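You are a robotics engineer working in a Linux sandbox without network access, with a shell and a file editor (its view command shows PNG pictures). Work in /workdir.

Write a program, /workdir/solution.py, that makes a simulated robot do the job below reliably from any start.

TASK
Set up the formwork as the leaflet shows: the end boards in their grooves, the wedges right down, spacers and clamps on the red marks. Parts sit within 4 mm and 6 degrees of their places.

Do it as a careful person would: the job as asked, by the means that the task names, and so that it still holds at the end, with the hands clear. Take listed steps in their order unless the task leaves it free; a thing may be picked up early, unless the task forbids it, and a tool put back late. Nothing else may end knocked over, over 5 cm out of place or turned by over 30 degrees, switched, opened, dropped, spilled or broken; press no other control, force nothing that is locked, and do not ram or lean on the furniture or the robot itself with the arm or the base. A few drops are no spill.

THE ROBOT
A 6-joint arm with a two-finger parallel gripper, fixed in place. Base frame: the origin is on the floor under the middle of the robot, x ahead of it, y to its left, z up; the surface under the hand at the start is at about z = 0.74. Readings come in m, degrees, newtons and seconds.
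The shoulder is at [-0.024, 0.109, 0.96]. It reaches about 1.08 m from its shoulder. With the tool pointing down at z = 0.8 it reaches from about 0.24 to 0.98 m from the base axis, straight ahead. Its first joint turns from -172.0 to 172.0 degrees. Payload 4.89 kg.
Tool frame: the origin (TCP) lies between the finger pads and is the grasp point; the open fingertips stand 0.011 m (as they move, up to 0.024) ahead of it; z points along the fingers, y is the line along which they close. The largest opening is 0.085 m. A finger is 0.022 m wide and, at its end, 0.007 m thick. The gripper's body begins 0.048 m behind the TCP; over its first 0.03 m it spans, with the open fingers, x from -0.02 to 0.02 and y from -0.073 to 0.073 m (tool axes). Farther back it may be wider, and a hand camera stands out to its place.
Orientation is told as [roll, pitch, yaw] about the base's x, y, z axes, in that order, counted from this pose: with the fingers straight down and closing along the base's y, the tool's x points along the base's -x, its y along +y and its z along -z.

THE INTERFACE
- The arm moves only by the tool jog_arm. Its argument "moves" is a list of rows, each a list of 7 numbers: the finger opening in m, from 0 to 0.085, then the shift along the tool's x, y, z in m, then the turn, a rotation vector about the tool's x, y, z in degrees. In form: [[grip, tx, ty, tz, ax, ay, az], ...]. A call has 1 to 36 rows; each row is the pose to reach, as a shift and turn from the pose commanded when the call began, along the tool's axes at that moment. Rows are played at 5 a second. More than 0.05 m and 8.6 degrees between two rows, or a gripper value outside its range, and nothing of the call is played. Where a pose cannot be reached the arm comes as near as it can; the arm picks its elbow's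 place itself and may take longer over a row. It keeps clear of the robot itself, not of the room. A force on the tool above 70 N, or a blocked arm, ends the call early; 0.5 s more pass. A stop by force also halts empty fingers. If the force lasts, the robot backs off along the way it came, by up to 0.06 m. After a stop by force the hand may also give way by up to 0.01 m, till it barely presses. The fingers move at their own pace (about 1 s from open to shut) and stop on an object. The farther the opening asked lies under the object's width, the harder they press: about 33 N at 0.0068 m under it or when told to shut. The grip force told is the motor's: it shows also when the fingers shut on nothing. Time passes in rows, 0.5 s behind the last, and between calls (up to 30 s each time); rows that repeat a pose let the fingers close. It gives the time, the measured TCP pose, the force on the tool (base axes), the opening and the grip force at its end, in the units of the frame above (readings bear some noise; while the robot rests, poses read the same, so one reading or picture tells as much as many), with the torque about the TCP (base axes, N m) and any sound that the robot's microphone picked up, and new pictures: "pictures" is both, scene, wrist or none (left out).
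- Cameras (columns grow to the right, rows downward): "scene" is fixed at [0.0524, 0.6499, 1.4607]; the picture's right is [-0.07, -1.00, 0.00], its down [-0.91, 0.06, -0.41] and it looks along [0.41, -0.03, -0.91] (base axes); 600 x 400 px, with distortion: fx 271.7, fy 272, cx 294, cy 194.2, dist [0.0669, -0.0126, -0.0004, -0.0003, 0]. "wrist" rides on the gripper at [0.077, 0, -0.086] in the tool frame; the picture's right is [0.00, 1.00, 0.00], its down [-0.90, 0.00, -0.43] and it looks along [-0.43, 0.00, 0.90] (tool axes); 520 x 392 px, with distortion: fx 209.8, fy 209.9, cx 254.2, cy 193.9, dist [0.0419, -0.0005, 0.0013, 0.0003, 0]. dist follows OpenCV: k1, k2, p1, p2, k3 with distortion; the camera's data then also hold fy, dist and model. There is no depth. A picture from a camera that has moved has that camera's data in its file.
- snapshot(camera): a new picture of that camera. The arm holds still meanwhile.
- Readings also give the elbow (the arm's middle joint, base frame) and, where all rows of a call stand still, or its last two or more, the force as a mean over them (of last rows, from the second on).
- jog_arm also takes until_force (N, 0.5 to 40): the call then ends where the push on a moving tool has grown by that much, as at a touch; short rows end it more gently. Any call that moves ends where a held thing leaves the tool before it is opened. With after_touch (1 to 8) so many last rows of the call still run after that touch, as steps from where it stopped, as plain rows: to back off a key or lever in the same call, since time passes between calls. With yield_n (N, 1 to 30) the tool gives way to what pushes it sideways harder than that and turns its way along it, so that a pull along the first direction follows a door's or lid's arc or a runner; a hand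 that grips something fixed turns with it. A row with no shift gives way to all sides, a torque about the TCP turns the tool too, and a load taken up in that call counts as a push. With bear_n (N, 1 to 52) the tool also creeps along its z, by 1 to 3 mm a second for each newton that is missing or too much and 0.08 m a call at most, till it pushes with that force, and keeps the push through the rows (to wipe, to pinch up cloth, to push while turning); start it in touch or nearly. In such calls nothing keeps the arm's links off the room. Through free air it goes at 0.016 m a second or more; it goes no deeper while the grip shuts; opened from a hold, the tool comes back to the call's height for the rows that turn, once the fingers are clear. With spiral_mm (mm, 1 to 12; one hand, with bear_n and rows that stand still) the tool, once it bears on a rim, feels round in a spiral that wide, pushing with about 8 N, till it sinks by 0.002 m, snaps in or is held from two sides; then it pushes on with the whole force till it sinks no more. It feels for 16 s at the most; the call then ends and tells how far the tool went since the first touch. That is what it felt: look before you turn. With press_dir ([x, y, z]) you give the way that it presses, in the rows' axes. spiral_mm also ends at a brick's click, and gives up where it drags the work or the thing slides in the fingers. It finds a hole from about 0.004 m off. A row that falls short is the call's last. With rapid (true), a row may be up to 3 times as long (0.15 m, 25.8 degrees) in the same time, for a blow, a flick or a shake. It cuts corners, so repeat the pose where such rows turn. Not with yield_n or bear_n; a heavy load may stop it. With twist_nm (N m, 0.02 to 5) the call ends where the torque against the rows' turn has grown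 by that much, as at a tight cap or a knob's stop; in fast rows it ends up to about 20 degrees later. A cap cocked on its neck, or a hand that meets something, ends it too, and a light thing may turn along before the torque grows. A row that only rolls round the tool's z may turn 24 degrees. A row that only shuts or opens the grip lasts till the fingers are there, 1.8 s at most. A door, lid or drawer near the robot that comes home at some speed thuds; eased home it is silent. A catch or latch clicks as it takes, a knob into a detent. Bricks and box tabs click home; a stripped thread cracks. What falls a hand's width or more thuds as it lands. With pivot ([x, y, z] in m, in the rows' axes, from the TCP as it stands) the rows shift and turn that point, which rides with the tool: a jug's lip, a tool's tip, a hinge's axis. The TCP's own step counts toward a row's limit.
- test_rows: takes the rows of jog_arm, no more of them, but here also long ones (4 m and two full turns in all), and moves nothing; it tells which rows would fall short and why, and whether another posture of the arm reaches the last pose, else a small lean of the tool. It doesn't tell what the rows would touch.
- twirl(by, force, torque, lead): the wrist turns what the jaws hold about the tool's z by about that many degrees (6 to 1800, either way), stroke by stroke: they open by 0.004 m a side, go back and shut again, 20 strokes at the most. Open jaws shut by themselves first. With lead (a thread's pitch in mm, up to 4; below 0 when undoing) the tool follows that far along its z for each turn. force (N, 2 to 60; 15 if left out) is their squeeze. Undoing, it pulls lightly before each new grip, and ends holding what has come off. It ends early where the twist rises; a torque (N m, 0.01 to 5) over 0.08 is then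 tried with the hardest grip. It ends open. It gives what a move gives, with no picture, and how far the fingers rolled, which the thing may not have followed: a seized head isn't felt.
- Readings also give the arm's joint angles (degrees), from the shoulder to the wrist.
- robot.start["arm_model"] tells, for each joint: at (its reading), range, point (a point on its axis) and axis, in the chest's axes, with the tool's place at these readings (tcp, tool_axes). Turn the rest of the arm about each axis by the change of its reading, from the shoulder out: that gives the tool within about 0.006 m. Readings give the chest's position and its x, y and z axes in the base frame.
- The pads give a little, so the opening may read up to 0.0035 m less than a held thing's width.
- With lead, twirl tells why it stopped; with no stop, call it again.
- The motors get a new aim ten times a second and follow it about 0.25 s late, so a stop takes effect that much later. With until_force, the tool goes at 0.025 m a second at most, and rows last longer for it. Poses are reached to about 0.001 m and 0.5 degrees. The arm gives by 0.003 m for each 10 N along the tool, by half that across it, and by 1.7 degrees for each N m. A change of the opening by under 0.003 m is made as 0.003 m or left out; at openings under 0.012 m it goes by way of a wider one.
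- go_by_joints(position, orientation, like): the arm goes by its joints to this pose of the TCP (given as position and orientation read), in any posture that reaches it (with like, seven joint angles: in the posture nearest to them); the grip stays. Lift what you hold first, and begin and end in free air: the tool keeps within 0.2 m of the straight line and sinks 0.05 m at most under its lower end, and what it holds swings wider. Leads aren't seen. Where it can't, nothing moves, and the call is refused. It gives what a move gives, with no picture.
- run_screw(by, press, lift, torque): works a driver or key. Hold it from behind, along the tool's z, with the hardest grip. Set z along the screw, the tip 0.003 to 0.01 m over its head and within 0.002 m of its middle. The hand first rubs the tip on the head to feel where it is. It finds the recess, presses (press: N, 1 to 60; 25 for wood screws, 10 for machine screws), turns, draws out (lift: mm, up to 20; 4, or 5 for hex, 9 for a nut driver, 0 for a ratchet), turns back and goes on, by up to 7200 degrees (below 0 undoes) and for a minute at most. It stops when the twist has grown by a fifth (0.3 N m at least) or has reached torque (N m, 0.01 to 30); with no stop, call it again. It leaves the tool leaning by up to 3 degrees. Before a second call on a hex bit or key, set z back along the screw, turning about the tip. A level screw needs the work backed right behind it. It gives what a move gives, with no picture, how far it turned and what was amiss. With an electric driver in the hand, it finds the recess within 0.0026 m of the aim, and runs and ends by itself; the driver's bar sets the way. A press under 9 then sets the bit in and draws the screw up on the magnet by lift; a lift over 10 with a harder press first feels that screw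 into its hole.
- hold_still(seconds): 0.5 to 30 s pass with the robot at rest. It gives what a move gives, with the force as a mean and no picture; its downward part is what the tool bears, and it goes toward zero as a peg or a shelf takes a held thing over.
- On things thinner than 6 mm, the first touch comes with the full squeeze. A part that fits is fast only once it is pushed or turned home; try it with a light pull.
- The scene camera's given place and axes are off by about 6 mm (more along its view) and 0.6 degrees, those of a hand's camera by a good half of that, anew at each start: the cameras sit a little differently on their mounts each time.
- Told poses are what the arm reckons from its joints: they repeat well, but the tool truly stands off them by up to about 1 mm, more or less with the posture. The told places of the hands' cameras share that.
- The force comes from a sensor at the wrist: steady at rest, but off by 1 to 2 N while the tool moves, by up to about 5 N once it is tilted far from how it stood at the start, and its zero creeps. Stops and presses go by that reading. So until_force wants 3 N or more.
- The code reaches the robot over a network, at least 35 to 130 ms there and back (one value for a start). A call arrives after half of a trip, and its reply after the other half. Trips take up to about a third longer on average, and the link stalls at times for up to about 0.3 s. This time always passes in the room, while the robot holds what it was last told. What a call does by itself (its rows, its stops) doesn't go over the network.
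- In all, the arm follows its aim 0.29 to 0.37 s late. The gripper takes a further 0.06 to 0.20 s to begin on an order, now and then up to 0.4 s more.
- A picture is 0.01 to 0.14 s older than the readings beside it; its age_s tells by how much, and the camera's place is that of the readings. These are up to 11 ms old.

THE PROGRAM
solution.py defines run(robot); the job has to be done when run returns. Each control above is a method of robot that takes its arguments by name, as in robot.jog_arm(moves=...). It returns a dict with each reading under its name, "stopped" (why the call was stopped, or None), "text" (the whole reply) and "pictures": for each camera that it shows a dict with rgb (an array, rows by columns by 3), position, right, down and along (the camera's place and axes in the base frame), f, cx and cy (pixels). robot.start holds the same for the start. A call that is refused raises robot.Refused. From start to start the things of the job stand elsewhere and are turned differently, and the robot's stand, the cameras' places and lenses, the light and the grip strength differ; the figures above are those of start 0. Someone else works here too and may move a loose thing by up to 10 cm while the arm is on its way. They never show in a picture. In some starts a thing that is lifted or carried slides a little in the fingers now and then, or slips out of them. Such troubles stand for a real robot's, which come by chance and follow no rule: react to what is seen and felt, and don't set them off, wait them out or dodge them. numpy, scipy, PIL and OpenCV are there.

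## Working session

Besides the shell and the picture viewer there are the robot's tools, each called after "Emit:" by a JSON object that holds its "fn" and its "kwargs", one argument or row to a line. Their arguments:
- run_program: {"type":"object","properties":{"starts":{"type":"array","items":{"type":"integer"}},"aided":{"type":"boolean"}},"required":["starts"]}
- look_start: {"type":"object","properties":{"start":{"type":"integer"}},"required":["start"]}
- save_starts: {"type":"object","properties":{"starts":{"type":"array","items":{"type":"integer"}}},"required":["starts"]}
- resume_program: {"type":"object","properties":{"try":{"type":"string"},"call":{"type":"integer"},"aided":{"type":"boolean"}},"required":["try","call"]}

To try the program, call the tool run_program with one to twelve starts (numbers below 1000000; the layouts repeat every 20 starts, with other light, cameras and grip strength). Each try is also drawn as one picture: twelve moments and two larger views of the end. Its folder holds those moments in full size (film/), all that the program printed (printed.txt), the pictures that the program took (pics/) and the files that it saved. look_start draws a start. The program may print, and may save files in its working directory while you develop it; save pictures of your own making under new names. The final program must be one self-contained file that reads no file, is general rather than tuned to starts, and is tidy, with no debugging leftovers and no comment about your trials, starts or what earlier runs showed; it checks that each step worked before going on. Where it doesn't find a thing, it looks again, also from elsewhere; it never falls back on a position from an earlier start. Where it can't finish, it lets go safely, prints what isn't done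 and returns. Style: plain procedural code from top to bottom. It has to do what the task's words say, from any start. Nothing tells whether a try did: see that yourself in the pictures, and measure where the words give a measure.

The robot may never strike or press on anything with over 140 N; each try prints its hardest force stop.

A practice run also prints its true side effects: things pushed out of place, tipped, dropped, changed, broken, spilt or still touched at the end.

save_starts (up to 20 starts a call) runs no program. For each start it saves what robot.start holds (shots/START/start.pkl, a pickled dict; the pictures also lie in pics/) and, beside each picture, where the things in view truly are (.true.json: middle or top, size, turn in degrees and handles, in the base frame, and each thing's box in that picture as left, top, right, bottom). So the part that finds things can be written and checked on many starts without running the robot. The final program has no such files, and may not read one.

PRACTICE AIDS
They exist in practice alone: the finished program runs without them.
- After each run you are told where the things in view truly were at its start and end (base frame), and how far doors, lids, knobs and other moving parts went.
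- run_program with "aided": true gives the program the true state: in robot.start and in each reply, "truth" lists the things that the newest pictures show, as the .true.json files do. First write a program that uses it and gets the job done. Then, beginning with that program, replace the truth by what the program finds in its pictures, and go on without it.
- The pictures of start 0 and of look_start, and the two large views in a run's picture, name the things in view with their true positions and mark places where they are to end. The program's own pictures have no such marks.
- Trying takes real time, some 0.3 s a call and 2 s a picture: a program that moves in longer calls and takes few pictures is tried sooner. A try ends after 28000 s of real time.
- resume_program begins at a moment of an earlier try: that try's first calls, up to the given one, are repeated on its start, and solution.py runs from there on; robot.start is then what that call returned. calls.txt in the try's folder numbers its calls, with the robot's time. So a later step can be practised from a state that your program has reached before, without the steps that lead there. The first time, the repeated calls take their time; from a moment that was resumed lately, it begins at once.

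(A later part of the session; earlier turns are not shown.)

```bash
cd /workdir && cat x_dev.py && cat src/a_shapes.py src/b_vision.py
```

```text
import sys, pickle, time, traceback, copy
np.set_printoptions(precision=1, suppress=True, linewidth=200)
LOG, TXT, WALL = [], [], [0, 0]
_print = print
def print(*a):
    if sys.exc_info()[0] not in (None, Trouble): say('Error', traceback.format_exc())
    say('PRINT', *a); state['prints'] = state.get('prints', 0) + ('slipped' not in a[0]); state['slips'] = state.get('slips', 0) + ('slipped' in a[0])
    if 'slipped' in a[0]: return
    if 'set up' in a[0] or 'Not done' in a[0]: _print(*a, state['slips'], 'slips', state['prints'] - 1, 'other')
    if state['prints'] == LIMIT and 'Not done' not in a[0] and 'Stopped' not in a[0]: raise RuntimeError('enough trouble')
LIMIT = 9
KEEP = ()
DROPS = 3
DICE = np.random.default_rng(int(time.time() * 1000) % 100000)
def say(*a):
    TXT.append(f"[{state.get('reply', {}).get('clock', 0):.0f} c{state.get('calls', 0)} p{len(LOG)}] " + ' '.join(str(x) for x in a))
def loc(T):
    L = inv(state['plate']['pose']) @ T
    return f"{L[:3, 3]} {Rotation.from_matrix(L[:3, :3]).as_euler('xyz', degrees=True)}"
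def six(T): return f"{T[:3, 3]}{turn_of(T)}"
def hook(name, after=None, before=None):
    f = globals()[name]
    def g(*a, **k):
        ctx = before(*a, **k) if before else None
        r = f(*a, **k)
        if after: after(r, ctx, *a, **k)
        return r
    globals()[name] = g
class Spy:
    def __init__(self, robot): self.r = robot; self.start = robot.start; self.Refused = robot.Refused
    def jog_arm(self, **k):
        state['calls'] = state.get('calls', 0) + 1
        h = state['held']
        if h and 'fate' not in h: h['fate'] = int(DICE.integers(2, 45)) if DROPS > state.get('drops', 0) and DICE.random() < 0.25 and not any(l in KEEP for l in [h['thing']['kind']]) else 10 ** 6
        if h and state['grip'] == 0 and h['fate'] < len(k['moves']) and 'until_force' not in k:
            n = h['fate']; h['fate'] = 10 ** 6; state['drops'] = state.get('drops', 0) + 1
            rows = [list(x) for x in k['moves'][:n + 3]]
            for x in rows[n:]: x[0] = min(0.085, h['width'] / 1000 + 0.007)
            self.r.jog_arm(moves=rows); r = dict(self.r.jog_arm(moves=[[0] * 7])); state['calls'] += 1
            r['stopped'] = 'test drop'; say('DROP', h['thing']['kind'], r['width']); return r
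        if h and 'until_force' not in k: h['fate'] -= len(k['moves'])
        t = time.time(); r = self.r.jog_arm(**k); WALL[0] += time.time() - t
        odd = [l for l in r['text'].split('\n') if ':' not in l or 'sound' in l or 'hear' in l]
        if not r['stopped'] and ('short' in r['text'] or 'reach' in r['text']): say('SHORT', r['text'][:300])
        if (r['stopped'] and 'as much as was asked' not in r['stopped']) or odd: say('STOP', r['stopped'], odd, r['width'], r['force'])
        return r
    def snapshot(self, **k):
        state['calls'] = state.get('calls', 0) + 1
        t = time.time(); r = self.r.snapshot(**k); WALL[1] += time.time() - t; h = state['held']
        LOG.append(dict(pic=r['pictures'][k['camera']], camera=k['camera'], tool=state['tool'], opening=state['opening'], truth=r.get('truth'), mount=state['mount'], bias=state['bias'], table=state['table'], calls=state['calls'], grip=state['grip'],
                        things=[dict(t) for t in state['things']], held=h and dict(h, thing=dict(h['thing']))))
        return r
hook('fill', before=lambda p: say('=== fill', p))
hook('search', after=lambda r, c, *a, **k: say('search', f'{time.process_time() - c[1]:.0f}s', *[f"\n      {t['kind']} {loc(t['pose'])}" for t in c[0] if t['pose'] is not None and (len(c[0]) < 6 or abs(t['pose'][2, 2]) < 0.9)], 'lacking', [t['kind'] for t in lacking()]), before=lambda *a, **k: (lacking(), time.process_time()))
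hook('take', before=lambda plan, goals: say('take', plan['thing']['kind'], lie(plan['thing']['kind'], plan['thing']['pose']), 'cost %.1f' % plan['cost'], 'grasp', plan['grasp'][:3, 3], 'slant %.0f' % slant(plan['thing']['pose'] @ plan['turn'] @ plan['grasp']), plan['width'], plan['opening']),
     after=lambda r, c, *a: say('  taken', state['opening'], state['reply']['grip_force'], state['force']))
hook('review', before=lambda *a: [(t, t['pose']) for t in obstacles()],
     after=lambda r, c, *a: [say('  review', t['kind'], 'LOST ' + loc(p) if t['pose'] is None else six(inv(p) @ t['pose'])) for t, p in c if t['pose'] is None or norm(t['pose'][:3, 3] - p[:3, 3]) > 2.5])
hook('look_at_load', before=lambda *a: state['held']['pose'], after=lambda r, c, *a: (norm((inv(c) @ state['held']['pose'])[:3, 3]) > 1.2 or norm(turn_of(inv(c) @ state['held']['pose'])) > 1) and say('  inhand', six(inv(c) @ state['held']['pose'])))
hook('line_up', after=lambda r, c, *a: say('  lined', (inv(r[0]['pose']) @ r[1])[:3, 3], 'goal', r[0]['place'] or lie(state['held']['thing']['kind'], r[0]['pose']), 'slant %.0f' % slant(state['tool'])))
hook('steer', before=lambda t: state['calls'], after=lambda r, c, t: say('  steer', state['calls'] - c, six(inv(t @ state['held']['pose']) @ state['tool'] @ state['held']['pose'])))
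hook('creep', after=lambda r, c, g, f, *a: r or f == 4 or say('  touch', f, '%.1f short' % norm(state['tool'][:3, 3] - g[:3, 3]), state['force']))
hook('lower', after=lambda r, c, goal, pose: say('  lower', '%.1f' % r, six(inv(pose) @ state['tool'] @ state['held']['pose']), state['force']))
hook('inspect', before=lambda: [(t, t['pose']) for t in obstacles() if t['place']],
     after=lambda r, c: [say('  inspect', t['kind'], 'LOST' if t['pose'] is None else f"{t['place']} {six(inv(home(t['place'])) @ t['pose'])}") for t, p in c if t['pose'] is None or norm(t['pose'][:3, 3] - p[:3, 3]) > 0.7 or not t.get('told') and not t.update(told=1)])
def lie(kind, p):
    l = inv(state['plate']['pose']) @ p
    return f"{carry(l, SHAPES[kind]['middle'])} up{[round(float(x), 2) for x in l[2, :3]]}"
hook('hunt', before=lambda s: say('hunt', carry(inv(state['plate']['pose']), s)[:2], [t['kind'] for t in lacking()]))
hook('likeliest', after=lambda r, c, v, s, *a: say('  likeliest', len(v), '%.2f' % r[0], r[1], r[1] and lie(r[1], r[2])))
hook('put_away', before=lambda: say('put_away'))
hook('drag', before=lambda t, tool, m: say('drag', t['kind'], lie(t['kind'], t['pose']), m))
hook('make_room', before=lambda t: say('make_room', t['kind'], lie(t['kind'], t['pose'])))
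MOVES = 1
def mislead(place):
    L = [t for t in loose_parts() if t['kind'] == place[0] and not on_plate(t)]
    if len(L) and state.get('moves', 0) < MOVES and DICE.random() < 0.15:
        t = L[DICE.integers(len(L))]
        for _ in range(50):
            m = frame(middle_of(t)); a = DICE.uniform(0, 6.3); p = shifted(m @ spin(z=DICE.uniform(-25, 25)) @ inv(m) @ t['pose'], DICE.uniform(8, 100) * np.array([cos(a), sin(a), 0]))
            if gap(body_of(t['kind'], p), obstacles(t)) > 3 and on_bench(t['kind'], p):
                say('DROP (moved)', t['kind'], lie(t['kind'], t['pose']), '->', lie(t['kind'], p)); t['pose'] = p; state['moves'] = state.get('moves', 0) + 1; break
hook('fill', before=mislead)
hook('press', before=lambda t: say('press', t['kind']))
_run = run
def run(robot):
    try:
        _run(Spy(robot))
    except Exception:
        _print(traceback.format_exc()[-60:]); say(traceback.format_exc())
    finally:
        for p in STEPS:
            if part_at(p): say('END', p, six(inv(home(p)) @ part_at(p)['pose']))
        say('cpu', round(time.process_time()), 'wall jog/snap', np.round(WALL))
        open('trace.txt', 'w').write('\n'.join(TXT) + '\n')
        pickle.dump(dict(log=LOG, plate=state.get('plate'), things=state['things']), open('log.pkl', 'wb'))
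"""Sets up the practice formwork in the order of the leaflet.

Parts are found by matching their edges in the hand camera's pictures. Lengths are in mm,
angles in degrees and poses are 4 x 4 frames in the robot's base frame. The plate's frame has
its origin on the table between the pins, x along the side boards and y toward the back rail.
"""
from functools import cache
from itertools import permutations
from math import acos, asin, atan2, cos, degrees, hypot, sin

import cv2
import numpy as np
from scipy.spatial import ConvexHull
from scipy.spatial.transform import Rotation

inv = np.linalg.inv
norm = np.linalg.norm


class Trouble(Exception):
    """A step did not work out."""


# A picture that shows too little can also leave a fit without data.
FAILURES = (Trouble, ValueError, IndexError)


# ---------------------------------------------------------------- frames

def frame(shift=(0, 0, 0), turn=(0, 0, 0)):
    pose = np.eye(4)
    pose[:3, :3] = Rotation.from_rotvec(turn, degrees=True).as_matrix()
    pose[:3, 3] = shift
    return pose


def spin(x=0, y=0, z=0):
    return frame(turn=(x, y, z))


def shifted(pose, by):
    pose = pose.copy()
    pose[:3, 3] += by
    return pose


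def raised(pose, by):
    return shifted(pose, (0, 0, by))


def carry(pose, points):
    return np.asarray(points) @ pose[:3, :3].T + pose[:3, 3]


def turn_of(pose):
    return Rotation.from_matrix(pose[:3, :3]).as_rotvec(degrees=True)


def is_near(pose, other, shift, turn):
    return norm(pose[:3, 3] - other[:3, 3]) < shift and norm(turn_of(inv(pose) @ other)) < turn


def heading(vector):
    return np.degrees(np.arctan2(vector[1], vector[0]))


def wrap(angle):
    return (angle + 180) % 360 - 180


# ---------------------------------------------------------------- shapes

def extrude(profile, axis, start, end):
    profile = np.array(profile, float)
    return np.vstack([np.insert(profile, axis, start, 1), np.insert(profile, axis, end, 1)])


def box(x0, x1, y0, y1, z0, z1):
    return extrude([(x0, y0), (x1, y0), (x1, y1), (x0, y1)], 2, z0, z1)


def circle(radius, centre=(0, 0), corners=24):
    angle = np.arange(corners) * 2 * np.pi / corners
    return np.c_[np.cos(angle), np.sin(angle)] * radius + centre


def at_height(outline, z):
    return np.insert(np.array(outline, float), 2, z, 1)


def planes_of(corners):
    return np.unique(ConvexHull(corners).equations.round(6), axis=0)


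def distance(points, solids):
    """How far each point lies outside the nearest of some convex solids (below 0: inside)."""
    return np.min([(points @ planes[:, :3].T + planes[:, 3]).max(-1) for planes in solids], axis=0)


def spread(start, end, step):
    count = max(1, int(norm(end - start) / step))
    return start + (end - start) * ((np.arange(count) + 0.5) / count)[:, None]


def make_shape(pieces, marks=(), step=4.0):
    """Samples the edges and the skin of a body made of convex pieces and painted outlines."""
    solids = [planes_of(piece) for piece in pieces]
    edges, skin = [], []
    for piece in pieces:
        hull = ConvexHull(piece)
        for face, corners in enumerate(hull.simplices):
            normal = hull.equations[face, :3]
            a, b, c = piece[corners]
            for middle in spread(a, (b + c) / 2, 2 * step):
                share = norm(middle - a) / norm((b + c) / 2 - a)
                skin += [[*point, *normal] for point in spread(a + (b - a) * share, a + (c - a) * share, 2 * step)]
            for skipped, other in enumerate(hull.neighbors[face]):
                beyond = hull.equations[other, :3]
                if other < face or normal @ beyond > 0.999:
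                    continue
                start, end = piece[np.delete(corners, skipped)]
                along = (end - start) / norm(end - start)
                points = spread(start, end, step)
                around = circle(0.4, corners=20) @ [[0.99, 0.14], [-0.14, 0.99]] @ [normal, np.cross(along, normal)]
                buried = (distance(points[:, None] + around, solids) < 0).mean(1)
                if normal @ beyond > 0.9:
                    edges += [[*point, *along, *normal, *beyond] for point in points[buried < 0.55]]
                else:
                    edges += [[*point, *along, *[0] * 6] for point in points[(abs(buried - 0.5) > 0.08) & (buried < 0.9)]]
    for outline in marks:
        for start, end in zip(outline, np.roll(outline, -1, 0)):
            edges += [[*point, *(end - start) / norm(end - start), *[0] * 6] for point in spread(start, end, step)]
    edges, skin = np.array(edges), np.array(skin)
    skin = skin[distance(skin[:, :3] + 0.3 * skin[:, 3:], solids) > 0]
    corners = np.vstack(pieces)
    middle = (corners.min(0) + corners.max(0)) / 2
    return dict(step=step, solids=solids, pieces=pieces, corners=corners, middle=middle, half=corners.max(0) - middle,
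                radius=norm(corners - middle, axis=1).max(), core=skin[::3, :3] - 4 * skin[::3, 3:],
                probes=np.vstack([corners, edges[::3, :3], skin[::6, :3]]),
                edge=edges[:, :3], along=edges[:, 3:6], flanks=edges[:, 6:].reshape(-1, 2, 3),
                skin=skin[:, :3], facing=skin[:, 3:])


BOTH = (-1, 1)
FLOOR = 21.0
RIM = FLOOR + 70
MARKS = [at_height([(s * 72, -52), (s * 98, -52), (s * 98, 52), (s * 72, 52)], FLOOR + 0.3) for s in BOTH]
BLOCK = [(-83.6, FLOOR), (-88.0, 59), (-90.4, 61.2), (-108, 61.2), (-122.2, FLOOR)]
SHEET = np.array([(-210, -96, 2), (210, -96, 2), (210, 57, 265), (-210, 57, 265.0)])
UNDER_SHEET = planes_of(np.vstack([SHEET, SHEET * (1, 1, 0) - (0, 0, 20)]))
SHAPES = dict(
    plate=make_shape(
        [box(-184, 184, -124.4, 103.6, 0, FLOOR), box(-175, 175, 73.3, 97.8, FLOOR, 39.9)]
        + [box(s * 150.9, s * 175, -95, 73.3, FLOOR, 34.3) for s in BOTH]
        + [extrude(BLOCK, 0, s * 13, s * 63) for s in BOTH]
        + [np.vstack([at_height(circle(9.1, (s * 35, 0)), FLOOR), at_height(circle(7.1, (s * 35, 0)), 35)]) for s in BOTH],
        MARKS, 5),
    wall=make_shape([box(-700, 700, 450, 470, 0, 700)], step=100),
    leaflet=make_shape([np.vstack([SHEET, SHEET + (0, 4, -2)]), box(-210, 210, -92, 96, 0, 2)], step=10),
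    stand=make_shape([box(-60, 60, -25, 25, 0, 6)] + [box(-60, 60, s * 7.4, s * 25, 6, 36) for s in BOTH]),
    rack=make_shape([box(-71, 71, -37, 37, 0, 4)] + [box(s * 59, s * 71, a, b, 4, 20) for s in BOTH
                                                     for a, b in ((-37, -26.7), (-13.3, 13.3), (26.7, 37))]),
    side=make_shape(
        [box(-149.8, 149.8, -10.4, 4.4, 0, 69.8), box(-116.8, 116.8, 4.4, 10.4, 0, 69.8)]
        + [box(s * 133.2, s * 149.8, 4.4, 10.4, 0, 69.8) for s in BOTH],
        [np.array([(s * x, -10.4, 0), (s * x, 10.4, 0), (s * x, 10.4, 69.8), (s * x, -10.4, 69.8)])
         for s in BOTH for x in (72.6, 97.4)]),
    end=make_shape([box(-57.4, 57.4, -7.4, 7.4, 0, 69.5)], step=3),
    wedge=make_shape([extrude([(-5, 0), (5, 0), (10, 85), (-10, 85)], 0, -17.5, 17.5)], step=2.5),
    spacer=make_shape(
        [box(-51, 51, -11, 11, 0, 17), extrude([(-19.6, 17), (19.6, 17), (19.6, 24), (17.5, 27), (-17.5, 27), (-19.6, 24)], 1, -11, 11)]
        + [extrude([(s * 30.4, 17), (s * 51, 17), (s * 51, 27), (s * 32.5, 27), (s * 30.4, 24)], 1, -11, 11) for s in BOTH], step=2.5),
    bar=make_shape([extrude(circle(5.2, corners=16), 0, -107.5, 107.5)], step=3),
    pipe=make_shape([extrude(circle(12.5), 2, 0, 70)], [at_height(circle(9.5), z) for z in (0, 70)], 2.5),
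< truncated lines 273-313 >
... * 1.1, start, 8), circle(radius * 1.1, end, 8)])
        pieces += [extrude(profile * (s, 1), 0, -half, half) for s in BOTH]
    tip = fingertip(opening)
    return pieces + [box(-11, 11, s * opening / 2, s * (opening / 2 + 7), tip - 37.5, tip) for s in BOTH]


@cache
def hand_balls(opening):
    """Balls (x, y, z, radius) that fill the fingers, the gripper's body and the camera."""
    balls = [(0, 0, -90, 38), (0, -35, -88, 22), (0, 35, -88, 22), (0, 0, -125, 42), (0, 0, -165, 44), (0, 0, -205, 48),
             (84, 0, -100, 28), (58, 0, -118, 20)]
    for start, end, radius, half in finger_links(opening):
        for y, z in np.linspace(start, end, int(norm(end - start) / (1.5 * radius)) + 2):
            balls += [(x, s * y, z, radius) for s in BOTH for x in np.linspace(radius - half, half - radius, int(half / radius) + 1)]
    balls += [(x, s * (opening / 2 + y), fingertip(opening), 0) for s in BOTH for x in (-11, 0, 11) for y in (0, 7)]
    return np.array(balls)


def learn_arm(start):
    """Takes the arm's lengths from its model: a base joint, a planar arm and an offset wrist."""
    model = start["arm_model"]
    point = (np.array(model["point"]) + start["chest position"]) * 1000
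    axis = np.array(model["axis"])
    tool = (np.array(model["tcp"]) + start["chest position"]) * 1000
    state["arm"] = dict(
        base=point[0], upper=norm(np.cross(point[3] - point[1], axis[1])), fore=norm(np.cross(point[4] - point[3], axis[1])),
        offset=(point[5] - point[0]) @ axis[1], wrist=norm(np.cross(point[6] - point[4], axis[1]) @ axis[6]),
        hand=(tool - point[5]) @ axis[6])


def posture(tool):
    """The arm's swing, wrist roll, elbow bend and link balls at a tool pose; None if out of reach."""
    arm = state["arm"]
    wrist = tool[:3, 3] - arm["hand"] * tool[:3, 2]
    x, y, z = wrist - arm["base"]
    if hypot(x, y) < 330:
        return None
    swing = atan2(y, x) - asin(arm["offset"] / hypot(x, y))
    plane = np.array([[cos(swing), sin(swing), 0], [-sin(swing), cos(swing), 0], [0, 0, 1]])
    axes = plane @ tool[:3, :3]
    if hypot(axes[0, 2], axes[2, 2]) < 0.4:
        return None
    link = np.array([-axes[2, 2], 0, axes[0, 2]]) / hypot(axes[0, 2], axes[2, 2])
    ahead, up = plane[0, :2] @ (x, y) - arm["wrist"] * link[0], z - arm["wrist"] * link[2]
    span, upper, fore = hypot(ahead, up), arm["upper"], arm["fore"]
    bend = degrees(acos(max(-1, min(1, (span ** 2 - upper ** 2 - fore ** 2) / (2 * upper * fore)))))
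    roll = degrees(atan2(link @ axes[:, 1], -link @ axes[:, 0]))
    if not 20 < bend < 150 or abs(roll) > 165:
        return None
    rise = atan2(up, ahead) + acos((span ** 2 + upper ** 2 - fore ** 2) / (2 * span * upper))
    elbow, end = np.array([upper * cos(rise), 0, upper * sin(rise)]), np.array([ahead, 0, up])
    meets_body = swing > 0 and elbow[0] * sin(swing) < -75
    if meets_body or degrees(atan2(link[2], link[0]) - atan2(up - elbow[2], ahead - elbow[0])) > 105:
        return None
    centres = [wrist, wrist - arm["wrist"] * link @ plane, *arm["base"] + (elbow + np.outer((0.5, 0.75, 1), end - elbow)) @ plane]
    return dict(swing=degrees(swing), roll=roll, bend=bend, balls=np.column_stack([centres, (62, 62, 58, 58, 58)]))


# ---------------------------------------------------------------- pictures

def make_view(picture, tool=None, opening=None):
    """Prepares a picture; those of the hand camera come with the tool's pose and the opening."""
    told = np.eye(4)
    told[:3, :3] = Rotation.from_matrix(np.c_[picture["right"], picture["down"], picture["along"]]).as_matrix()
    told[:3, 3] = np.array(picture["position"]) * 1000
    image = cv2.GaussianBlur(picture["rgb"].astype(np.float32), (0, 0), 0.7)
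    view = dict(told=told, tool=tool, image=image, focal=np.array([picture["f"], picture.get("fy", picture["f"])]),
                centre=np.array([picture["cx"], picture["cy"]]), dist=picture.get("dist", np.zeros(5)))
    level = image.mean(2) + 25
    dx, dy = (cv2.Sobel(image, -1, *order) / 8 / level[..., None] for order in ((1, 0), (0, 1)))
    xx, yy, xy = (dx * dx).sum(2), (dy * dy).sum(2), (dx * dy).sum(2)
    view["grain"] = float(np.sqrt(np.percentile(xx + yy, 30)))
    view["grid"] = np.dstack([xx - yy, 2 * xy]) / (xx + yy + (2 * view["grain"] + 0.025) ** 2)[..., None]
    view["free"] = np.zeros(level.shape, np.uint8)
    view["free"][4:-4, 4:-4] = 1
    if tool is not None:
        for piece in hand_pieces(opening):
            blank(view, carry(tool, piece), 5)
    chroma = -np.diff(np.log(image + 6), axis=2)
    grey = (abs(chroma) < 0.2).all(2) & (view["free"] > 0)
    chroma -= np.median(chroma[grey], axis=0) if grey.any() else 0
    # Where glare clips the red of wood, its yellowness stands in for it.
    clipped = image[..., 0] > 240
    chroma[clipped, 0] = np.maximum(chroma[clipped, 0], np.minimum(chroma[clipped, 1], 0.25))
    view["chroma"] = chroma
    return view


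def camera_of(view):
    return view["told"] if view["tool"] is None else view["told"] @ state["mount"]


def project(view, points):
    """The pixels of points; those behind or far beside the camera fall outside the picture."""
    local = carry(inv(camera_of(view)), points)
    x, y = np.moveaxis(local[..., :2] / np.maximum(local[..., 2:], 1), -1, 0).clip(-30, 30)
    square = np.minimum(x * x + y * y, 3.5)
    k1, k2, p1, p2, k3 = view["dist"]
    radial = 1 + square * (k1 + square * (k2 + square * k3))
    bent = np.stack([x * radial + 2 * p1 * x * y + p2 * (square + 2 * x * x),
                     y * radial + p1 * (square + 2 * y * y) + 2 * p2 * x * y], -1)
    return np.where(local[..., 2:] > 1, bent * view["focal"] + view["centre"], -1e4)


def blank(view, corners, margin):
    """Leaves what a convex piece covers out of a picture."""
    pixels = project(view, corners)
    pixels = pixels[pixels[:, 0] > -9e3]
    if len(pixels):
        outline = cv2.convexHull(pixels.round().astype(np.int32))
        cv2.fillConvexPoly(view["free"], outline, 0)
        cv2.polylines(view["free"], [outline], True, 0, 2 * margin)


def lookup(image, pixels, method=cv2.INTER_LINEAR):
    pixels = np.asarray(pixels, np.float32)
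    if pixels.ndim == 2:
        return lookup(image, pixels[None], method)[0]
    return cv2.remap(image, pixels, None, method)


def hidden(eye, points, solids):
    """Which points a solid hides from the eye."""
    covered = np.zeros(len(points), bool)
    for planes in solids:
        near = planes[:, :3] @ eye + planes[:, 3] + 0.3
        far = points @ planes[:, :3].T + planes[:, 3] + 0.3
        share = near / np.where(near == far, 1e-9, near - far)
        enter = np.where((near > 0) & (far <= 0), share, 0).max(1)
        leave = np.where((near <= 0) & (far > 0), share, 1).min(1)
        covered |= (enter < leave) & ~((near > 0) & (far > 0)).any(1)
    return covered


def in_sight(view, kind, pose, points, others):
    """The indices of those points of a thing, given in its own frame, that a picture shows."""
    shape, eye = SHAPES[kind], camera_of(view)[:3, 3]
    world = carry(pose, points)
    seen = np.flatnonzero(lookup(view["free"], project(view, world), cv2.INTER_NEAREST))
    if len(seen):
        seen = seen[~hidden(carry(inv(pose), eye), points[seen], shape["solids"])]
    ray = carry(pose, shape["middle"]) - eye
    for other in others:
        body = SHAPES[other["kind"]]
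        aside = carry(other["pose"], body["middle"]) - eye
        share = np.clip(aside @ ray / (ray @ ray), 0, 1)
        if len(seen) and norm(aside - share * ray) < body["radius"] + shape["radius"]:
            back = inv(other["pose"])
            seen = seen[~hidden(carry(back, eye), carry(back, world[seen]), body["solids"])]
    return seen


def edges_in(view, kind, pose, others):
    """A thing's visible edge points, with their pixels and the edges' normals in the picture."""
    shape = SHAPES[kind]
    toward = carry(inv(pose), camera_of(view)[:3, 3]) - shape["edge"]
    outline = np.flatnonzero(np.einsum("nij,nj->ni", shape["flanks"], toward).prod(1) <= 0)
    seen = outline[in_sight(view, kind, pose, shape["edge"][outline], others)]
    points = carry(pose, shape["edge"][seen])
    pixels = project(view, points)
    along = project(view, points + shape["along"][seen] @ pose[:3, :3].T) - pixels
    length = norm(along, axis=1)
    clear = length * norm(toward[seen], axis=1) > 0.25 * view["focal"][0]
    return points[clear], pixels[clear], along[clear][:, ::-1] * (-1, 1) / length[clear, None]


def measure(view, kind, pose, others, reach):
    """Rows of (point, pixels per mm across the edge, pixels to the picture's edge, weight)."""
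    points, pixels, normal = edges_in(view, kind, pose, others)
    if not len(points):
        return np.zeros((0, 8))
    steps = np.arange(-reach - 1, reach + 1.01, 0.5)
    line = pixels[:, None] + steps[:, None] * normal[:, None]
    profile = np.mean([lookup(view["image"], line + s * normal[:, None, ::-1] * (-1, 1), cv2.INTER_CUBIC) for s in (-1, 0, 1)], axis=0)
    slope = norm(profile[:, 2:] - profile[:, :-2], axis=2)
    before, here, after, steps = slope[:, :-2], slope[:, 1:-1], slope[:, 2:], steps[2:-2]
    strength = here / (profile[:, 2:-2].mean(2) + 25)
    peak = (here > before) & (here >= after) & (strength > view["grain"] + 0.012)
    worth = peak * np.sqrt(strength.clip(0, 0.3)) * np.exp(-1.5 * (steps / reach) ** 2)
    best = np.arange(len(points)), worth.argmax(1)
    across = steps[best[1]] + 0.25 * (before[best] - after[best]) / np.minimum(before[best] - 2 * here[best] + after[best], -1e-6)
    gain = np.stack([((project(view, points + unit) - pixels) * normal).sum(1) for unit in np.eye(3)], 1)
    weight = np.minimum(strength[best] / (4 * view["grain"] + 0.08), 1)
    return np.c_[points, gain, across, weight][peak[best]]


def levers(rows, pivot):
    """How the edges move in the picture as a thing shifts along and turns about a frame's axes."""
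    gain, axes = rows[:, 3:6], pivot[:3, :3]
    return np.c_[gain @ axes, np.radians(np.cross(rows[:, :3] - pivot[:3, 3], gain) @ axes)]


def settle(slopes, rows, so_far, doubt, reach):
    """One robust least squares step; the changes so far are held back by how much they are in doubt."""
    prior = 1 / np.square(doubt)
    step = np.zeros(len(prior))
    for scale in (0.6, 0.4, 0.3, 0.2):
        weight = rows[:, 7] / (1 + ((rows[:, 6] - slopes @ step) / (scale * reach)) ** 2)
        step = np.linalg.solve((slopes.T * weight) @ slopes + np.diag(prior), slopes.T @ (weight * rows[:, 6]) - prior * so_far)
    return step


ON_TABLE = (20, 20, 0.15, 0.02, 0.02, 10)
ANY_WAY = (5, 5, 5, 5, 5, 5)


def fit(kind, pose, views, others=(), doubt=ON_TABLE, pivot=None, reaches=(5, 3, 2, 1.5)):
    """Moves a pose, about a pivot frame, till the thing's edges lie on those in the pictures."""
    if pivot is None:
        pivot = frame(carry(pose, SHAPES[kind]["middle"]))
    start, change = inv(pivot) @ pose, np.zeros(6)
    for reach in reaches:
        rows = np.vstack([measure(view, kind, pose, others, reach) for view in views])
        change += settle(levers(rows, shifted(pivot, pivot[:3, :3] @ change[:3])), rows, change, doubt, reach)
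        pose = pivot @ frame(change[:3], change[3:]) @ start
    return pose


def fit_held(kind, pose, view, pads, doubt, reaches):
    """Like fit(), between the pads. Edges that run along the pads say nothing sure of a slide between them."""
    start, change = inv(pads) @ pose, np.zeros(6)
    for reach in reaches:
        rows = measure(view, kind, pose, (), reach)
        slopes = levers(rows, shifted(pads, pads[:3, :3] @ change[:3]))
        slopes[abs(slopes[:, 1]) > 0.6 * norm(slopes[:, :3], axis=1), ::2] *= 0.1
        change += settle(slopes, rows, change, doubt, reach)
        pose = pads @ frame(change[:3], change[3:]) @ start
    return pose


def held_evidence(kind, pose, view):
    """Like evidence(), between the pads, where the few edges that run across them say the most."""
    values, across = support(view, kind, pose) - 0.35, abs(edges_in(view, kind, pose, ())[2][:, 0]) < 0.6
    return values[across].sum() * SHAPES[kind]["step"] / 3 + 8 * values[~across].sum() / (len(values) - across.sum() + 5)


def rows_from_afar(view, pose):
    """Rows like those of measure() for a plate that may lie many pixels off in a picture."""
    fits = [fit("plate", shifted(pose, (x, y, 0)), [view], (), (10, 10, 10, 0.2, 0.2, 1), reaches=(4, 3, 2))
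            for x in (-7, 0, 7) for y in (-7, 0, 7)]
    seen = max(fits, key=lambda each: support(view, "plate", each).sum())
    rows = measure(view, "plate", seen, (), 2)
    rows[:, 6] += (rows[:, 3:6] * (rows[:, :3] - carry(pose @ inv(seen), rows[:, :3]))).sum(1)
    return rows


def calibrate(plate, views):
    """Finds the hand camera's true place on its mount together with the plate's pose."""
    change, start = np.zeros(12), plate["pose"]
    doubt = (20, 20, 3, 0.05, 0.05, 5, 4, 4, 4, 0.5, 0.5, 0.5)
    for reach in (20, 10, 3, 2, 1.5, 1.5):
        rows = [rows_from_afar(view, plate["pose"]) if reach > 5 else measure(view, "plate", plate["pose"], (), reach) for view in views]
        slopes = np.vstack([np.c_[levers(part, plate["pose"]), -levers(part, camera_of(view))] for part, view in zip(rows, views)])
        change += settle(slopes, np.vstack(rows), change, doubt, reach)
        plate["pose"] = start @ frame(change[:3], change[3:6])
        state["mount"] = frame(change[6:9], change[9:])


def reading_bias(views):
    """The constant level shift between the tool's readings and the frame in which the camera's places are told."""
    slopes = np.vstack([np.c_[view["tool"][:3, :3], np.eye(3, 2)] for view in views])
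    seen = np.concatenate([view["told"][:3, 3] - view["tool"][:3, 3] for view in views])
    return np.r_[np.linalg.lstsq(slopes, seen, rcond=None)[0][3:], 0]


def drift(view, things, others):
    """The small move that lays things of known pose on their edges in one picture."""
    pivot = frame((*view["tool"][:2, 3], state["table"] + RIM))
    change, move = np.zeros(6), np.eye(4)
    for reach in (3, 2, 1.5):
        moved = [dict(kind=thing["kind"], pose=move @ thing["pose"]) for thing in things]
        rows = np.vstack([measure(view, thing["kind"], thing["pose"], [*others, *(each for each in moved if each is not thing)], reach)
                          for thing in moved])
        change += settle(levers(rows, pivot), rows, change, (0.5, 0.5, 0.15, 0.02, 0.02, 0.15), reach)
        move = pivot @ frame(change[:3], change[3:]) @ inv(pivot)
    return move


def support(view, kind, pose, others=()):
    """For each visible edge point, how clearly the picture has such an edge there (-1 to 1)."""
    _, pixels, normal = edges_in(view, kind, pose, others)
    if not len(pixels):
        return np.zeros(0)
    x, y = normal.T
    return (lookup(view["grid"], pixels) * np.c_[x * x - y * y, 2 * x * y]).sum(1)
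```

```bash
cd /workdir && cat src/c_find.py src/c_more.py
```

```text
# ---------------------------------------------------------------- finding things

# Ranges of log(red / green) and log(green / blue), counted from the table's grey.
COLOURS = dict(plate=(0.45, 1.6, -0.35, 0.45), leaflet=(-0.12, 0.16, -0.1, 0.3), stand=(0.03, 0.28, 0.13, 0.56),
               rack=(0.03, 0.28, 0.13, 0.56), side=(-0.1, 0.42, 0.33, 2), end=(0.08, 0.56, -0.08, 0.34), wedge=(0.19, 0.52, 0.15, 0.7),
               spacer=(-0.07, 0.08, -0.09, 0.12), bar=(0.1, 0.4, 0.04, 0.45), pipe=(0.48, 1.1, 0.33, 1.5), clamp=(-0.07, 0.08, -0.1, 0.1))
PIXEL = 2.0
FIXED = ("plate", "wall", "leaflet")


def resting(kind, turn):
    """A part's pose when it rests on the floor, turned in a given way, with its middle over the origin."""
    shape = SHAPES[kind]
    pose = turn @ frame(-shape["middle"])
    return raised(pose, -carry(pose, shape["corners"])[:, 2].min())


# The ways in which a thing may rest: first the usual one, then those of a thing that has fallen.
UPRIGHT = np.eye(4)
ON_END = spin(y=90)
FALLEN = dict(side=[spin(x=90), spin(x=-90)], end=[spin(x=90), ON_END], wedge=[spin(x=86.6), ON_END],
              spacer=[spin(x=90), spin(x=180)], bar=[UPRIGHT], pipe=[ON_END], clamp=[spin(x=90), spin(x=180)])
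USUAL = {kind: raised(UPRIGHT, dict(bar=16.5, wedge=3).get(kind, 0)) for kind in SHAPES}

# The half turns that keep a part's outline and move only its grooves or notches.
FLIPS = dict(side=spin(z=180), spacer=frame((0, 0, 27), (180, 0, 0)))


def tinted(chroma, kind):
    low, high = np.reshape(COLOURS[kind], (2, 2)).T
    return ((chroma > low) & (chroma < high)).all(-1)


def outline_from_above(kind, rest):
    """The height of a resting thing's upper outline, and that outline's points and directions."""
    shape = SHAPES[kind]
    points, along = carry(rest, shape["edge"]), shape["along"] @ rest[:3, :3].T
    if kind == "plate":
        keep = abs(points[:, 2] - MARKS[0][0, 2]) < 0.1
    elif kind == "leaflet":
        keep = (points[:, 2] < 3) & (points[:, 1] < -95)
    else:
        keep = ((shape["flanks"] @ (rest[2, :3] + 0.01)).prod(1) <= 0) & (abs(along[:, 2]) < 0.5)
        keep &= ~hidden(carry(inv(rest), (0, 0, 1e5)), shape["edge"] + 0.5 * rest[2, :3], shape["solids"])
        keep &= ~hidden(carry(inv(rest), (0, 0, 1e5)), shape["edge"], shape["solids"])
        keep &= points[:, 2] > np.percentile(points[keep, 2], 75) - 11
    return np.median(points[keep, 2]), points[keep, :2], np.arctan2(along[keep, 1], along[keep, 0])


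def edge_map(views, kind, floor, z):
    """The edges beside a kind's colour, laid on a level plane and averaged over the pictures."""
    points = np.dstack([floor, np.full(floor.shape[:2], z)])
    total, count = np.zeros((*floor.shape[:2], 2), np.float32), np.full(floor.shape[:2], 0.7, np.float32)
    for view in views:
        pixels = project(view, points).astype(np.float32)
        ray = points - camera_of(view)[:3, 3]
        seen = lookup(view["free"], pixels, cv2.INTER_NEAREST) * np.clip(-3 * ray[..., 2] / norm(ray, axis=2) - 1.4, 0, 1)
        if not seen.any():
            continue
        image = lookup(view["image"], pixels)
        dx, dy = (cv2.Sobel(image, -1, *order) / 8 / (image.mean(2, keepdims=True) + 25) for order in ((1, 0), (0, 1)))
        xx, yy, xy = (dx * dx).sum(2), (dy * dy).sum(2), (dx * dy).sum(2)
        beside = cv2.dilate(tinted(lookup(view["chroma"], pixels), kind).astype(np.uint8), np.ones((3, 3)))
        total += np.dstack([xx - yy, 2 * xy]) * (seen * beside / (xx + yy + (2 * view["grain"] + 0.03) ** 2))[..., None]
        count += seen
    return total / count[..., None]


def guesses(kind, rest, views, area, most):
    """The likeliest poses of a thing that rests in a given way within an area (frame, x0, x1, y0, y1)."""
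    ground, x0, x1, y0, y1 = area
    height, points, direction = outline_from_above(kind, rest)
    half = int(norm(points, axis=1).max() / PIXEL) + 2
    grid = np.dstack(np.meshgrid(np.arange(x0 / PIXEL - half, x1 / PIXEL + half), np.arange(y0 / PIXEL - half, y1 / PIXEL + half))) * PIXEL
    edges = edge_map(views, kind, grid @ ground[:2, :2].T + ground[:2, 3], ground[2, 3] + height)
    best, best_yaw = np.full(grid.shape[:2], -1, np.float32), np.zeros(grid.shape[:2])
    yaws = np.arange(-30, 30, 1.0) if kind == "leaflet" else np.linspace(0, 180, int(1.6 * half), endpoint=False)
    for yaw in yaws:
        cells = (points @ spin(z=yaw)[:2, :2].T / PIXEL + half).round().astype(int)
        angle = 2 * (direction + np.radians(yaw + 90))
        match = 0
        for layer, values in enumerate((np.cos(angle), np.sin(angle))):
            kernel = np.zeros((2 * half + 1,) * 2, np.float32)
            np.add.at(kernel, (cells[:, 1], cells[:, 0]), values / len(points))
            match = match + cv2.filter2D(edges[..., layer], -1, kernel, borderType=cv2.BORDER_CONSTANT)
        best_yaw[match > best] = yaw
        best = np.maximum(best, match)
    peaks = (best == cv2.dilate(best, np.ones((7, 7)))) & (best > 0.08)
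    peaks[:half], peaks[-half:], peaks[:, :half], peaks[:, -half:] = False, False, False, False
    order = np.argsort(-best[peaks])[:most]
    return [ground @ frame((*place, 0), (0, 0, yaw)) @ rest for place, yaw in zip(grid[peaks][order], best_yaw[peaks][order])]


def rate(kind, pose, views, others=()):
    """How well the pictures bear a pose out: by edges, by colour, and how many full views that rests on."""
    shape = SHAPES[kind]
    edges, colours = [], []
    for view in views:
        edges.append(support(view, kind, pose, others))
        toward = carry(inv(pose), camera_of(view)[:3, 3]) - shape["skin"]
        front = (toward * shape["facing"]).sum(1) > 0.3 * norm(toward, axis=1)
        skin = shape["skin"][front][::max(1, front.sum() // 120)]
        skin = skin[in_sight(view, kind, pose, skin, others)]
        if len(skin):
            colours.append(tinted(lookup(view["chroma"], project(view, carry(pose, skin))), kind))
    edges = np.concatenate(edges)
    if len(edges) < 15 or not colours:
        return 0.0, 0.0, 0.0
    crisp = (shape["flanks"] == 0).all((1, 2))
    return edges.mean(), np.concatenate(colours).mean(), len(edges) / (0.6 * crisp.sum() + 0.1 * (~crisp).sum())


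def facing(views, kind, pose, most=6):
    """The nearest pictures that have a thing in their frame."""
    shape = SHAPES[kind]
    points = carry(pose, shape["probes"][::len(shape["probes"]) // 20])
    worth = [lookup(view["free"], project(view, points), cv2.INTER_NEAREST).mean()
             / norm(camera_of(view)[:3, 3] - points.mean(0)) for view in views]
    return [views[index] for index in np.argsort(worth)[::-1][:most] if worth[index] > 0]


def merit(kind, pose, views, others):
    """One figure for how surely a thing has a pose."""
    edges, colour, amount = rate(kind, pose, views, others)
    return edges * min(1, colour / 0.55) * amount / (amount + 0.12)


def evidence(kind, pose, views, others=()):
    """The count of edge points that the pictures show, less those that they should show and don't."""
    return sum((support(view, kind, pose, others) - 0.35).sum() for view in views)


def half_turned(kind, pose):
    middle = frame(carry(pose, SHAPES[kind]["middle"]))
    return middle @ spin(z=180) @ inv(middle) @ pose


def check_flip(thing, views, margin):
    """Turns a part's pose over if the pictures show its grooves or notches on the other face."""
    kind = thing["kind"]
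    if kind in FLIPS:
        others, turned = obstacles(thing), thing["pose"] @ FLIPS[kind]
        if evidence(kind, turned, views, others) > evidence(kind, thing["pose"], views, others) + margin:
            thing["pose"] = fit(kind, turned, views, others, reaches=(2, 1.5))


def overlaps(kind, pose, things, depth=2.8):
    points = np.vstack([SHAPES[kind]["probes"], SHAPES[kind]["core"]])
    return gap(np.insert(carry(pose, points), 3, 0, 1), things, 0) < -depth


def on_bench(kind, pose):
    """Whether a pose lies on the bench and off the leaflet, whose print has edges of every sort."""
    middle = carry(pose, SHAPES[kind]["middle"])
    x, y, _ = carry(inv(state["plate"]["pose"]), middle)
    leaflets = [thing for thing in obstacles() if thing["kind"] == "leaflet"]
    if carry(pose, SHAPES[kind]["corners"])[:, 2].min() < state["table"] - 4:
        return False
    return abs(x) < 605 and -410 < y < 440 and not any(distance(carry(inv(each["pose"]), middle), [UNDER_SHEET]) < 10 for each in leaflets)


def candidates(kind, rest, views, area, most):
    """Fitted poses, each with the pictures that show it, for a thing that rests in a given way."""
    known = obstacles()
    doubt = np.add(ON_TABLE, (0, 0, 3 * (kind == "wedge"), 0, 0, 0))
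    reaches = (12, 8, 5, 3, 2, 1.5) if kind == "leaflet" else (3, 2, 1.5)
    for guess in guesses(kind, rest, views, area, most):
        near = facing(views, kind, guess)
        if not near or not on_bench(kind, guess) or rate(kind, guess, near, known)[1] < 0.15:
            continue
        starts = [guess] if np.allclose(rest[:3, :3], np.eye(3)) else [guess, half_turned(kind, guess)]
        pose = max((fit(kind, start, near, known, doubt, reaches=reaches) for start in starts), key=lambda each: merit(kind, each, near, known))
        if kind == "leaflet" or not overlaps(kind, pose, known):
            yield pose, near


def lacking(kind=None):
    return [thing for thing in state["things"] if thing["pose"] is None and kind in (None, thing["kind"])]


def search(views, area):
    """Gives poses to the things that lack one, the best borne out first; faint and fallen ones are only noted for a closer look."""
    found, wanted, doubtful = [], lacking(), []
    for sure, fallen in ((0.54, False), (0.4, True)):
        for kind in filter(lacking, SHAPES):
            for rest in [resting(kind, turn) for turn in FALLEN.get(kind, ())] if fallen else [USUAL[kind]]:
                found += [[None, kind, pose, near] for pose, near in candidates(kind, rest, views, area, 6)]
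        while found:
            for entry in found:
                if entry[0] is None:
                    entry[0] = merit(*entry[1:], obstacles())
            worth, kind, pose, near = max(found, key=lambda entry: entry[0])
            if worth < sure:
                break
            thing = lacking(kind)[0]
            thing["pose"] = pose
            doubtful += [thing] * (fallen and kind != "leaflet")
            found = [entry for entry in found if lacking(entry[1]) and not overlaps(entry[1], entry[2], [thing])]
            for entry in found:
                if norm(entry[2][:3, 3] - pose[:3, 3]) < SHAPES[kind]["radius"] + 100:
                    entry[0] = None
    for thing in wanted:
        if thing["pose"] is not None:
            check_flip(thing, facing(views, thing["kind"], thing["pose"]), 0)
    for thing in doubtful:
        thing.update(last=middle_of(thing), pose=None)
    return doubtful


def middle_of(thing):
    return carry(thing["pose"], SHAPES[thing["kind"]]["middle"])


def lose(thing):
    """Forgets a thing's pose. One that is missed twice in one place, having been found there again, is merely faint."""
    faint = thing["last"] is not None and norm(thing["last"] - middle_of(thing)) < 4
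    thing.update(last=middle_of(thing), pose=None, place=None, searches=0, faint=faint)


def review(views, within=350):
    """Refits the loose things that some pictures show well; those that are gone lose their pose."""
    for thing in obstacles():
        kind, pose, others = thing["kind"], thing["pose"], obstacles(thing)
        near = [view for view in facing(views, kind, pose) if norm(camera_of(view)[:3, 3] - pose[:3, 3]) < within]
        if kind in FIXED or thing["place"] or not near or rate(kind, pose, near, others)[2] < 0.3:
            continue
        height = 2 if kind == "wedge" and len(near) > 2 else 0.15
        thing["pose"] = fit(kind, pose, near, others, (2, 2, height, 0.02, 0.02, 2), reaches=(4, 3, 2, 1.5))
        check_flip(thing, near, 8)
        if not thing["faint"] and merit(kind, thing["pose"], near, others) < 0.3 and rate(kind, thing["pose"], near, others)[0] < 0.6:
            lose(thing)




# ---------------------------------------------------------------- finding a part that lies any way

SPHERE = Rotation.random(150, 0).apply((0, 0, 1))


def fresh_edges(view, kind):
    """A picture's edge map, kept only beside a kind's colour, off the edges of known things and off all print and gloss."""
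    keep = cv2.dilate(tinted(view["chroma"], kind).astype(np.uint8), np.ones((5, 5))) & view["free"]
    for thing in obstacles():
        _, pixels, normal = edges_in(view, thing["kind"], thing["pose"], obstacles(thing))
        along = normal[:, ::-1] * (-2.5, 2.5)
        cv2.polylines(keep, list(np.stack([pixels - along, pixels + along], 1).round().astype(np.int32)), False, 0, 2)
        if thing["kind"] in ("leaflet", "clamp"):
            for piece in SHAPES[thing["kind"]]["pieces"]:
                blank(dict(view, free=keep), carry(thing["pose"], piece), 4)
    return view["grid"] * keep[..., None]


def agreement(view, edges, points, along):
    """How well an edge map bears out lines that run through some points in space."""
    pixels = project(view, points)
    x, y = np.moveaxis(project(view, points + along) - pixels, -1, 0)
    found = lookup(edges, pixels)
    return (found[..., 0] * (y * y - x * x) - found[..., 1] * 2 * x * y) / (x * x + y * y + 0.02)


def strokes(view, edges):
    """The straight stretches of an edge map, each as the rays to its two ends."""
    found = [cv2.createLineSegmentDetector(cv2.LSD_REFINE_STD, 0.9, 0.6, 1.2).detect(layer.astype(np.uint8))[0]
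             for layer in (view["image"][..., 0], view["image"][..., 2])]
    ends = np.concatenate([np.zeros((1, 1, 4))] + [each for each in found if each is not None]).reshape(-1, 2, 2)
    strength = norm(lookup(edges, np.linspace(ends[:, 0], ends[:, 1], 9, axis=1)), axis=2).mean(1)
    worth = strength * norm(ends[:, 1] - ends[:, 0], axis=1)
    lens = np.vstack([np.c_[np.diag(view["focal"]), view["centre"]], (0, 0, 1)])
    flat = cv2.undistortPoints(ends[np.argsort(-worth)[:80]].reshape(-1, 1, 2), lens, np.array(view["dist"], float))
    return np.insert(flat.reshape(-1, 2, 2), 2, 1, 2) @ camera_of(view)[:3, :3].T


def lines_in_space(views, maps, spot, most):
    """The ends of straight edges near a spot that several pictures agree on, the best first."""
    seen = [(camera_of(view)[:3, 3], strokes(view, edges)) for view, edges in zip(views, maps)]
    lines = []
    for (eye, rays), (other_eye, other_rays) in permutations(seen, 2):
        normal = np.cross(other_rays[:, 0], other_rays[:, 1])
        depth = normal @ (other_eye - eye) / (rays @ normal.T + 1e-12)
        ends = (eye + rays[:, :, None] * depth[..., None]).transpose(0, 2, 1, 3)
        toward = ends.mean(2) - other_eye
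        between = (np.cross(other_rays[:, 0], toward) * np.cross(toward, other_rays[:, 1])).sum(2) > 0
        lines.append(ends[between & (depth > 0).all(1) & (ends[..., 2] > state["table"] + 3).all(2) & (norm(ends - spot, axis=3) < 330).all(2)])
    lines = np.concatenate(lines)
    lines = lines[norm(lines[:, 1] - lines[:, 0], axis=1) > 12]
    for leaflet in [thing for thing in obstacles() if thing["kind"] == "leaflet"]:
        lines = lines[distance(carry(inv(leaflet["pose"]), lines.mean(1)), [UNDER_SHEET]) > 10][:30000]
    if not len(lines):
        return []
    length = norm(lines[:, 1] - lines[:, 0], axis=1)
    points, along = np.linspace(lines[:, 0], lines[:, 1], 9, axis=1), (lines[:, 1] - lines[:, 0]) / length[:, None]
    worth = np.mean([agreement(view, edges, points, along[:, None]).mean(1).clip(0, 0.7) for view, edges in zip(views, maps)], axis=0)
    worth *= length.clip(0, 100) ** 0.3
    best = []
    while len(best) < most and worth.max() > 0:
        index = worth.argmax()
        best.append(lines[index])
        worth[(norm(np.cross(lines - lines[index, 0], along[index]), axis=2) < 6).all(1)] = 0
        worth[index] = 0
    return best


@cache
def outlines_of(kind):
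    """For each direction of view, the indices of some edge points and some skin points that it shows."""
    shape, edges, skins = SHAPES[kind], [], []
    for direction in SPHERE:
        shown = ((shape["flanks"] @ direction).prod(1) <= 0) & ~hidden(direction * 1e4, shape["edge"], shape["solids"])
        front = (shape["facing"] @ direction > 0.05) & ~hidden(direction * 1e4, shape["skin"], shape["solids"])
        for table, indices, count in ((edges, np.flatnonzero(shown), 40), (skins, np.flatnonzero(front), 12)):
            table.append(indices[np.linspace(0, len(indices) - 1, count).astype(int)])
    return np.array(edges), np.array(skins)


def rough_merit(kind, poses, views, maps):
    """A quick figure for each of many poses, from edge maps and colour."""
    shape, turns, places = SHAPES[kind], poses[:, :3, :3].transpose(0, 2, 1), poses[:, None, :3, 3]
    edges, colour = 0, 0
    for view, picture in zip(views, maps):
        toward = (turns @ (camera_of(view)[:3, 3] - poses[:, :3, 3])[..., None])[..., 0] - shape["middle"]
        outline, skin = (table[(toward @ SPHERE.T).argmax(1)] for table in outlines_of(kind))
        edges += agreement(view, picture, shape["edge"][outline] @ turns + places, shape["along"][outline] @ turns).mean(1)
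        colour += lookup(tinted(view["chroma"], kind).astype(np.float32), project(view, shape["skin"][skin] @ turns + places)).mean(1)
    sunk = (shape["corners"] @ turns + places)[..., 2].min(1) < state["table"] - 4
    return edges * (0.3 + colour / len(views)) * ~sunk


def many_frames(shifts, turns):
    poses = np.tile(np.eye(4), (len(shifts), 1, 1))
    poses[:, :3, :3], poses[:, :3, 3] = turns.as_matrix(), shifts
    return poses


def poses_along(kind, line, count, dice):
    """Random poses in which an edge of a part lies on a line."""
    shape, length = SHAPES[kind], norm(line[1] - line[0])
    reach = shape["along"] * 0.4 * min(length, 2 * shape["half"].max())
    roomy = np.flatnonzero((distance(shape["edge"] + reach, shape["solids"]) < 1) & (distance(shape["edge"] - reach, shape["solids"]) < 1))
    if not len(roomy):
        return np.zeros((0, 4, 4))
    chosen, direction = dice.choice(roomy, count), (line[1] - line[0]) / length
    halfway = shape["along"][chosen] * dice.choice(BOTH, (count, 1)) + direction
    turns = (Rotation.from_rotvec(direction * dice.uniform(0, 2 * np.pi, (count, 1)))
             * Rotation.from_rotvec(np.pi * halfway / norm(halfway, axis=1, keepdims=True)))
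    return many_frames(line.mean(0) - turns.apply(shape["edge"][chosen]), turns)


def distinct(kind, poses, worth, most):
    """The best of some poses that differ from each other and clear the known things."""
    shape, best = SHAPES[kind], []
    centres = poses[:, :3, :3] @ shape["middle"] + poses[:, :3, 3]
    spans = np.einsum("nij,j,nkj->nik", poses[:, :3, :3], shape["half"], poses[:, :3, :3])
    worth = worth.copy()
    for _ in range(8 * most):
        index = worth.argmax()
        if len(best) == most or worth[index] <= 0:
            break
        if not overlaps(kind, poses[index], obstacles(), 6):
            best.append(poses[index])
        apart = norm(centres - centres[index], axis=1)
        worth[apart < shape["radius"]] *= 0.9
        worth[apart + norm(spans - spans[index], axis=(1, 2)) < 7] = 0
    return best


def rough_poses(kind, views, spot):
    """Rough poses for a part that may lie any way near a spot, found from its straight edges."""
    dice = np.random.default_rng(0)
    maps = [fresh_edges(view, kind) for view in views]
    blurred = [cv2.GaussianBlur(edges, (0, 0), 1.6) for edges in maps]
    batches = [poses_along(kind, line, 4000, dice) for line in lines_in_space(views, maps, spot, 12)]
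    middle, angle = frame(SHAPES[kind]["middle"]), (1 / SHAPES[kind]["half"][[[1, 2], [0, 2], [0, 1]]].max(1)).clip(0, 0.05)
    for most, step in ((40, 2.5), (20, 1.5), (8, 0)):
        batches = [batch for batch in batches if len(batch)]
        if not batches:
            return []
        best = distinct(kind, np.concatenate(batches), np.concatenate([rough_merit(kind, batch, views, blurred) for batch in batches]), most)
        batches = [pose @ middle @ many_frames(dice.normal(0, step, (250, 3)), Rotation.from_rotvec(dice.normal(0, step, (250, 3)) * angle))
                   @ inv(middle) for pose in best]
    return best


def any_way(kind, views, spot, hints):
    """Fitted poses for a part that may lie any way near a spot."""
    known, middle = obstacles(), frame(SHAPES[kind]["middle"])
    fits = [fit(kind, pose, views, known, ANY_WAY, reaches=(4, 3, 2, 1.5)) for pose in hints + rough_poses(kind, views, spot)]
    if fits:
        top = max(fits, key=lambda pose: merit(kind, pose, views, known))
        fits += [fit(kind, top @ middle @ turn @ inv(middle), views, known, ANY_WAY, reaches=(4, 3, 2, 1.5))
                 for turn in (spin(x=180), spin(y=180), spin(z=180), spin(x=90), spin(x=-90))]
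    return [pose for pose in fits if on_bench(kind, pose) and not overlaps(kind, pose, known)]
```

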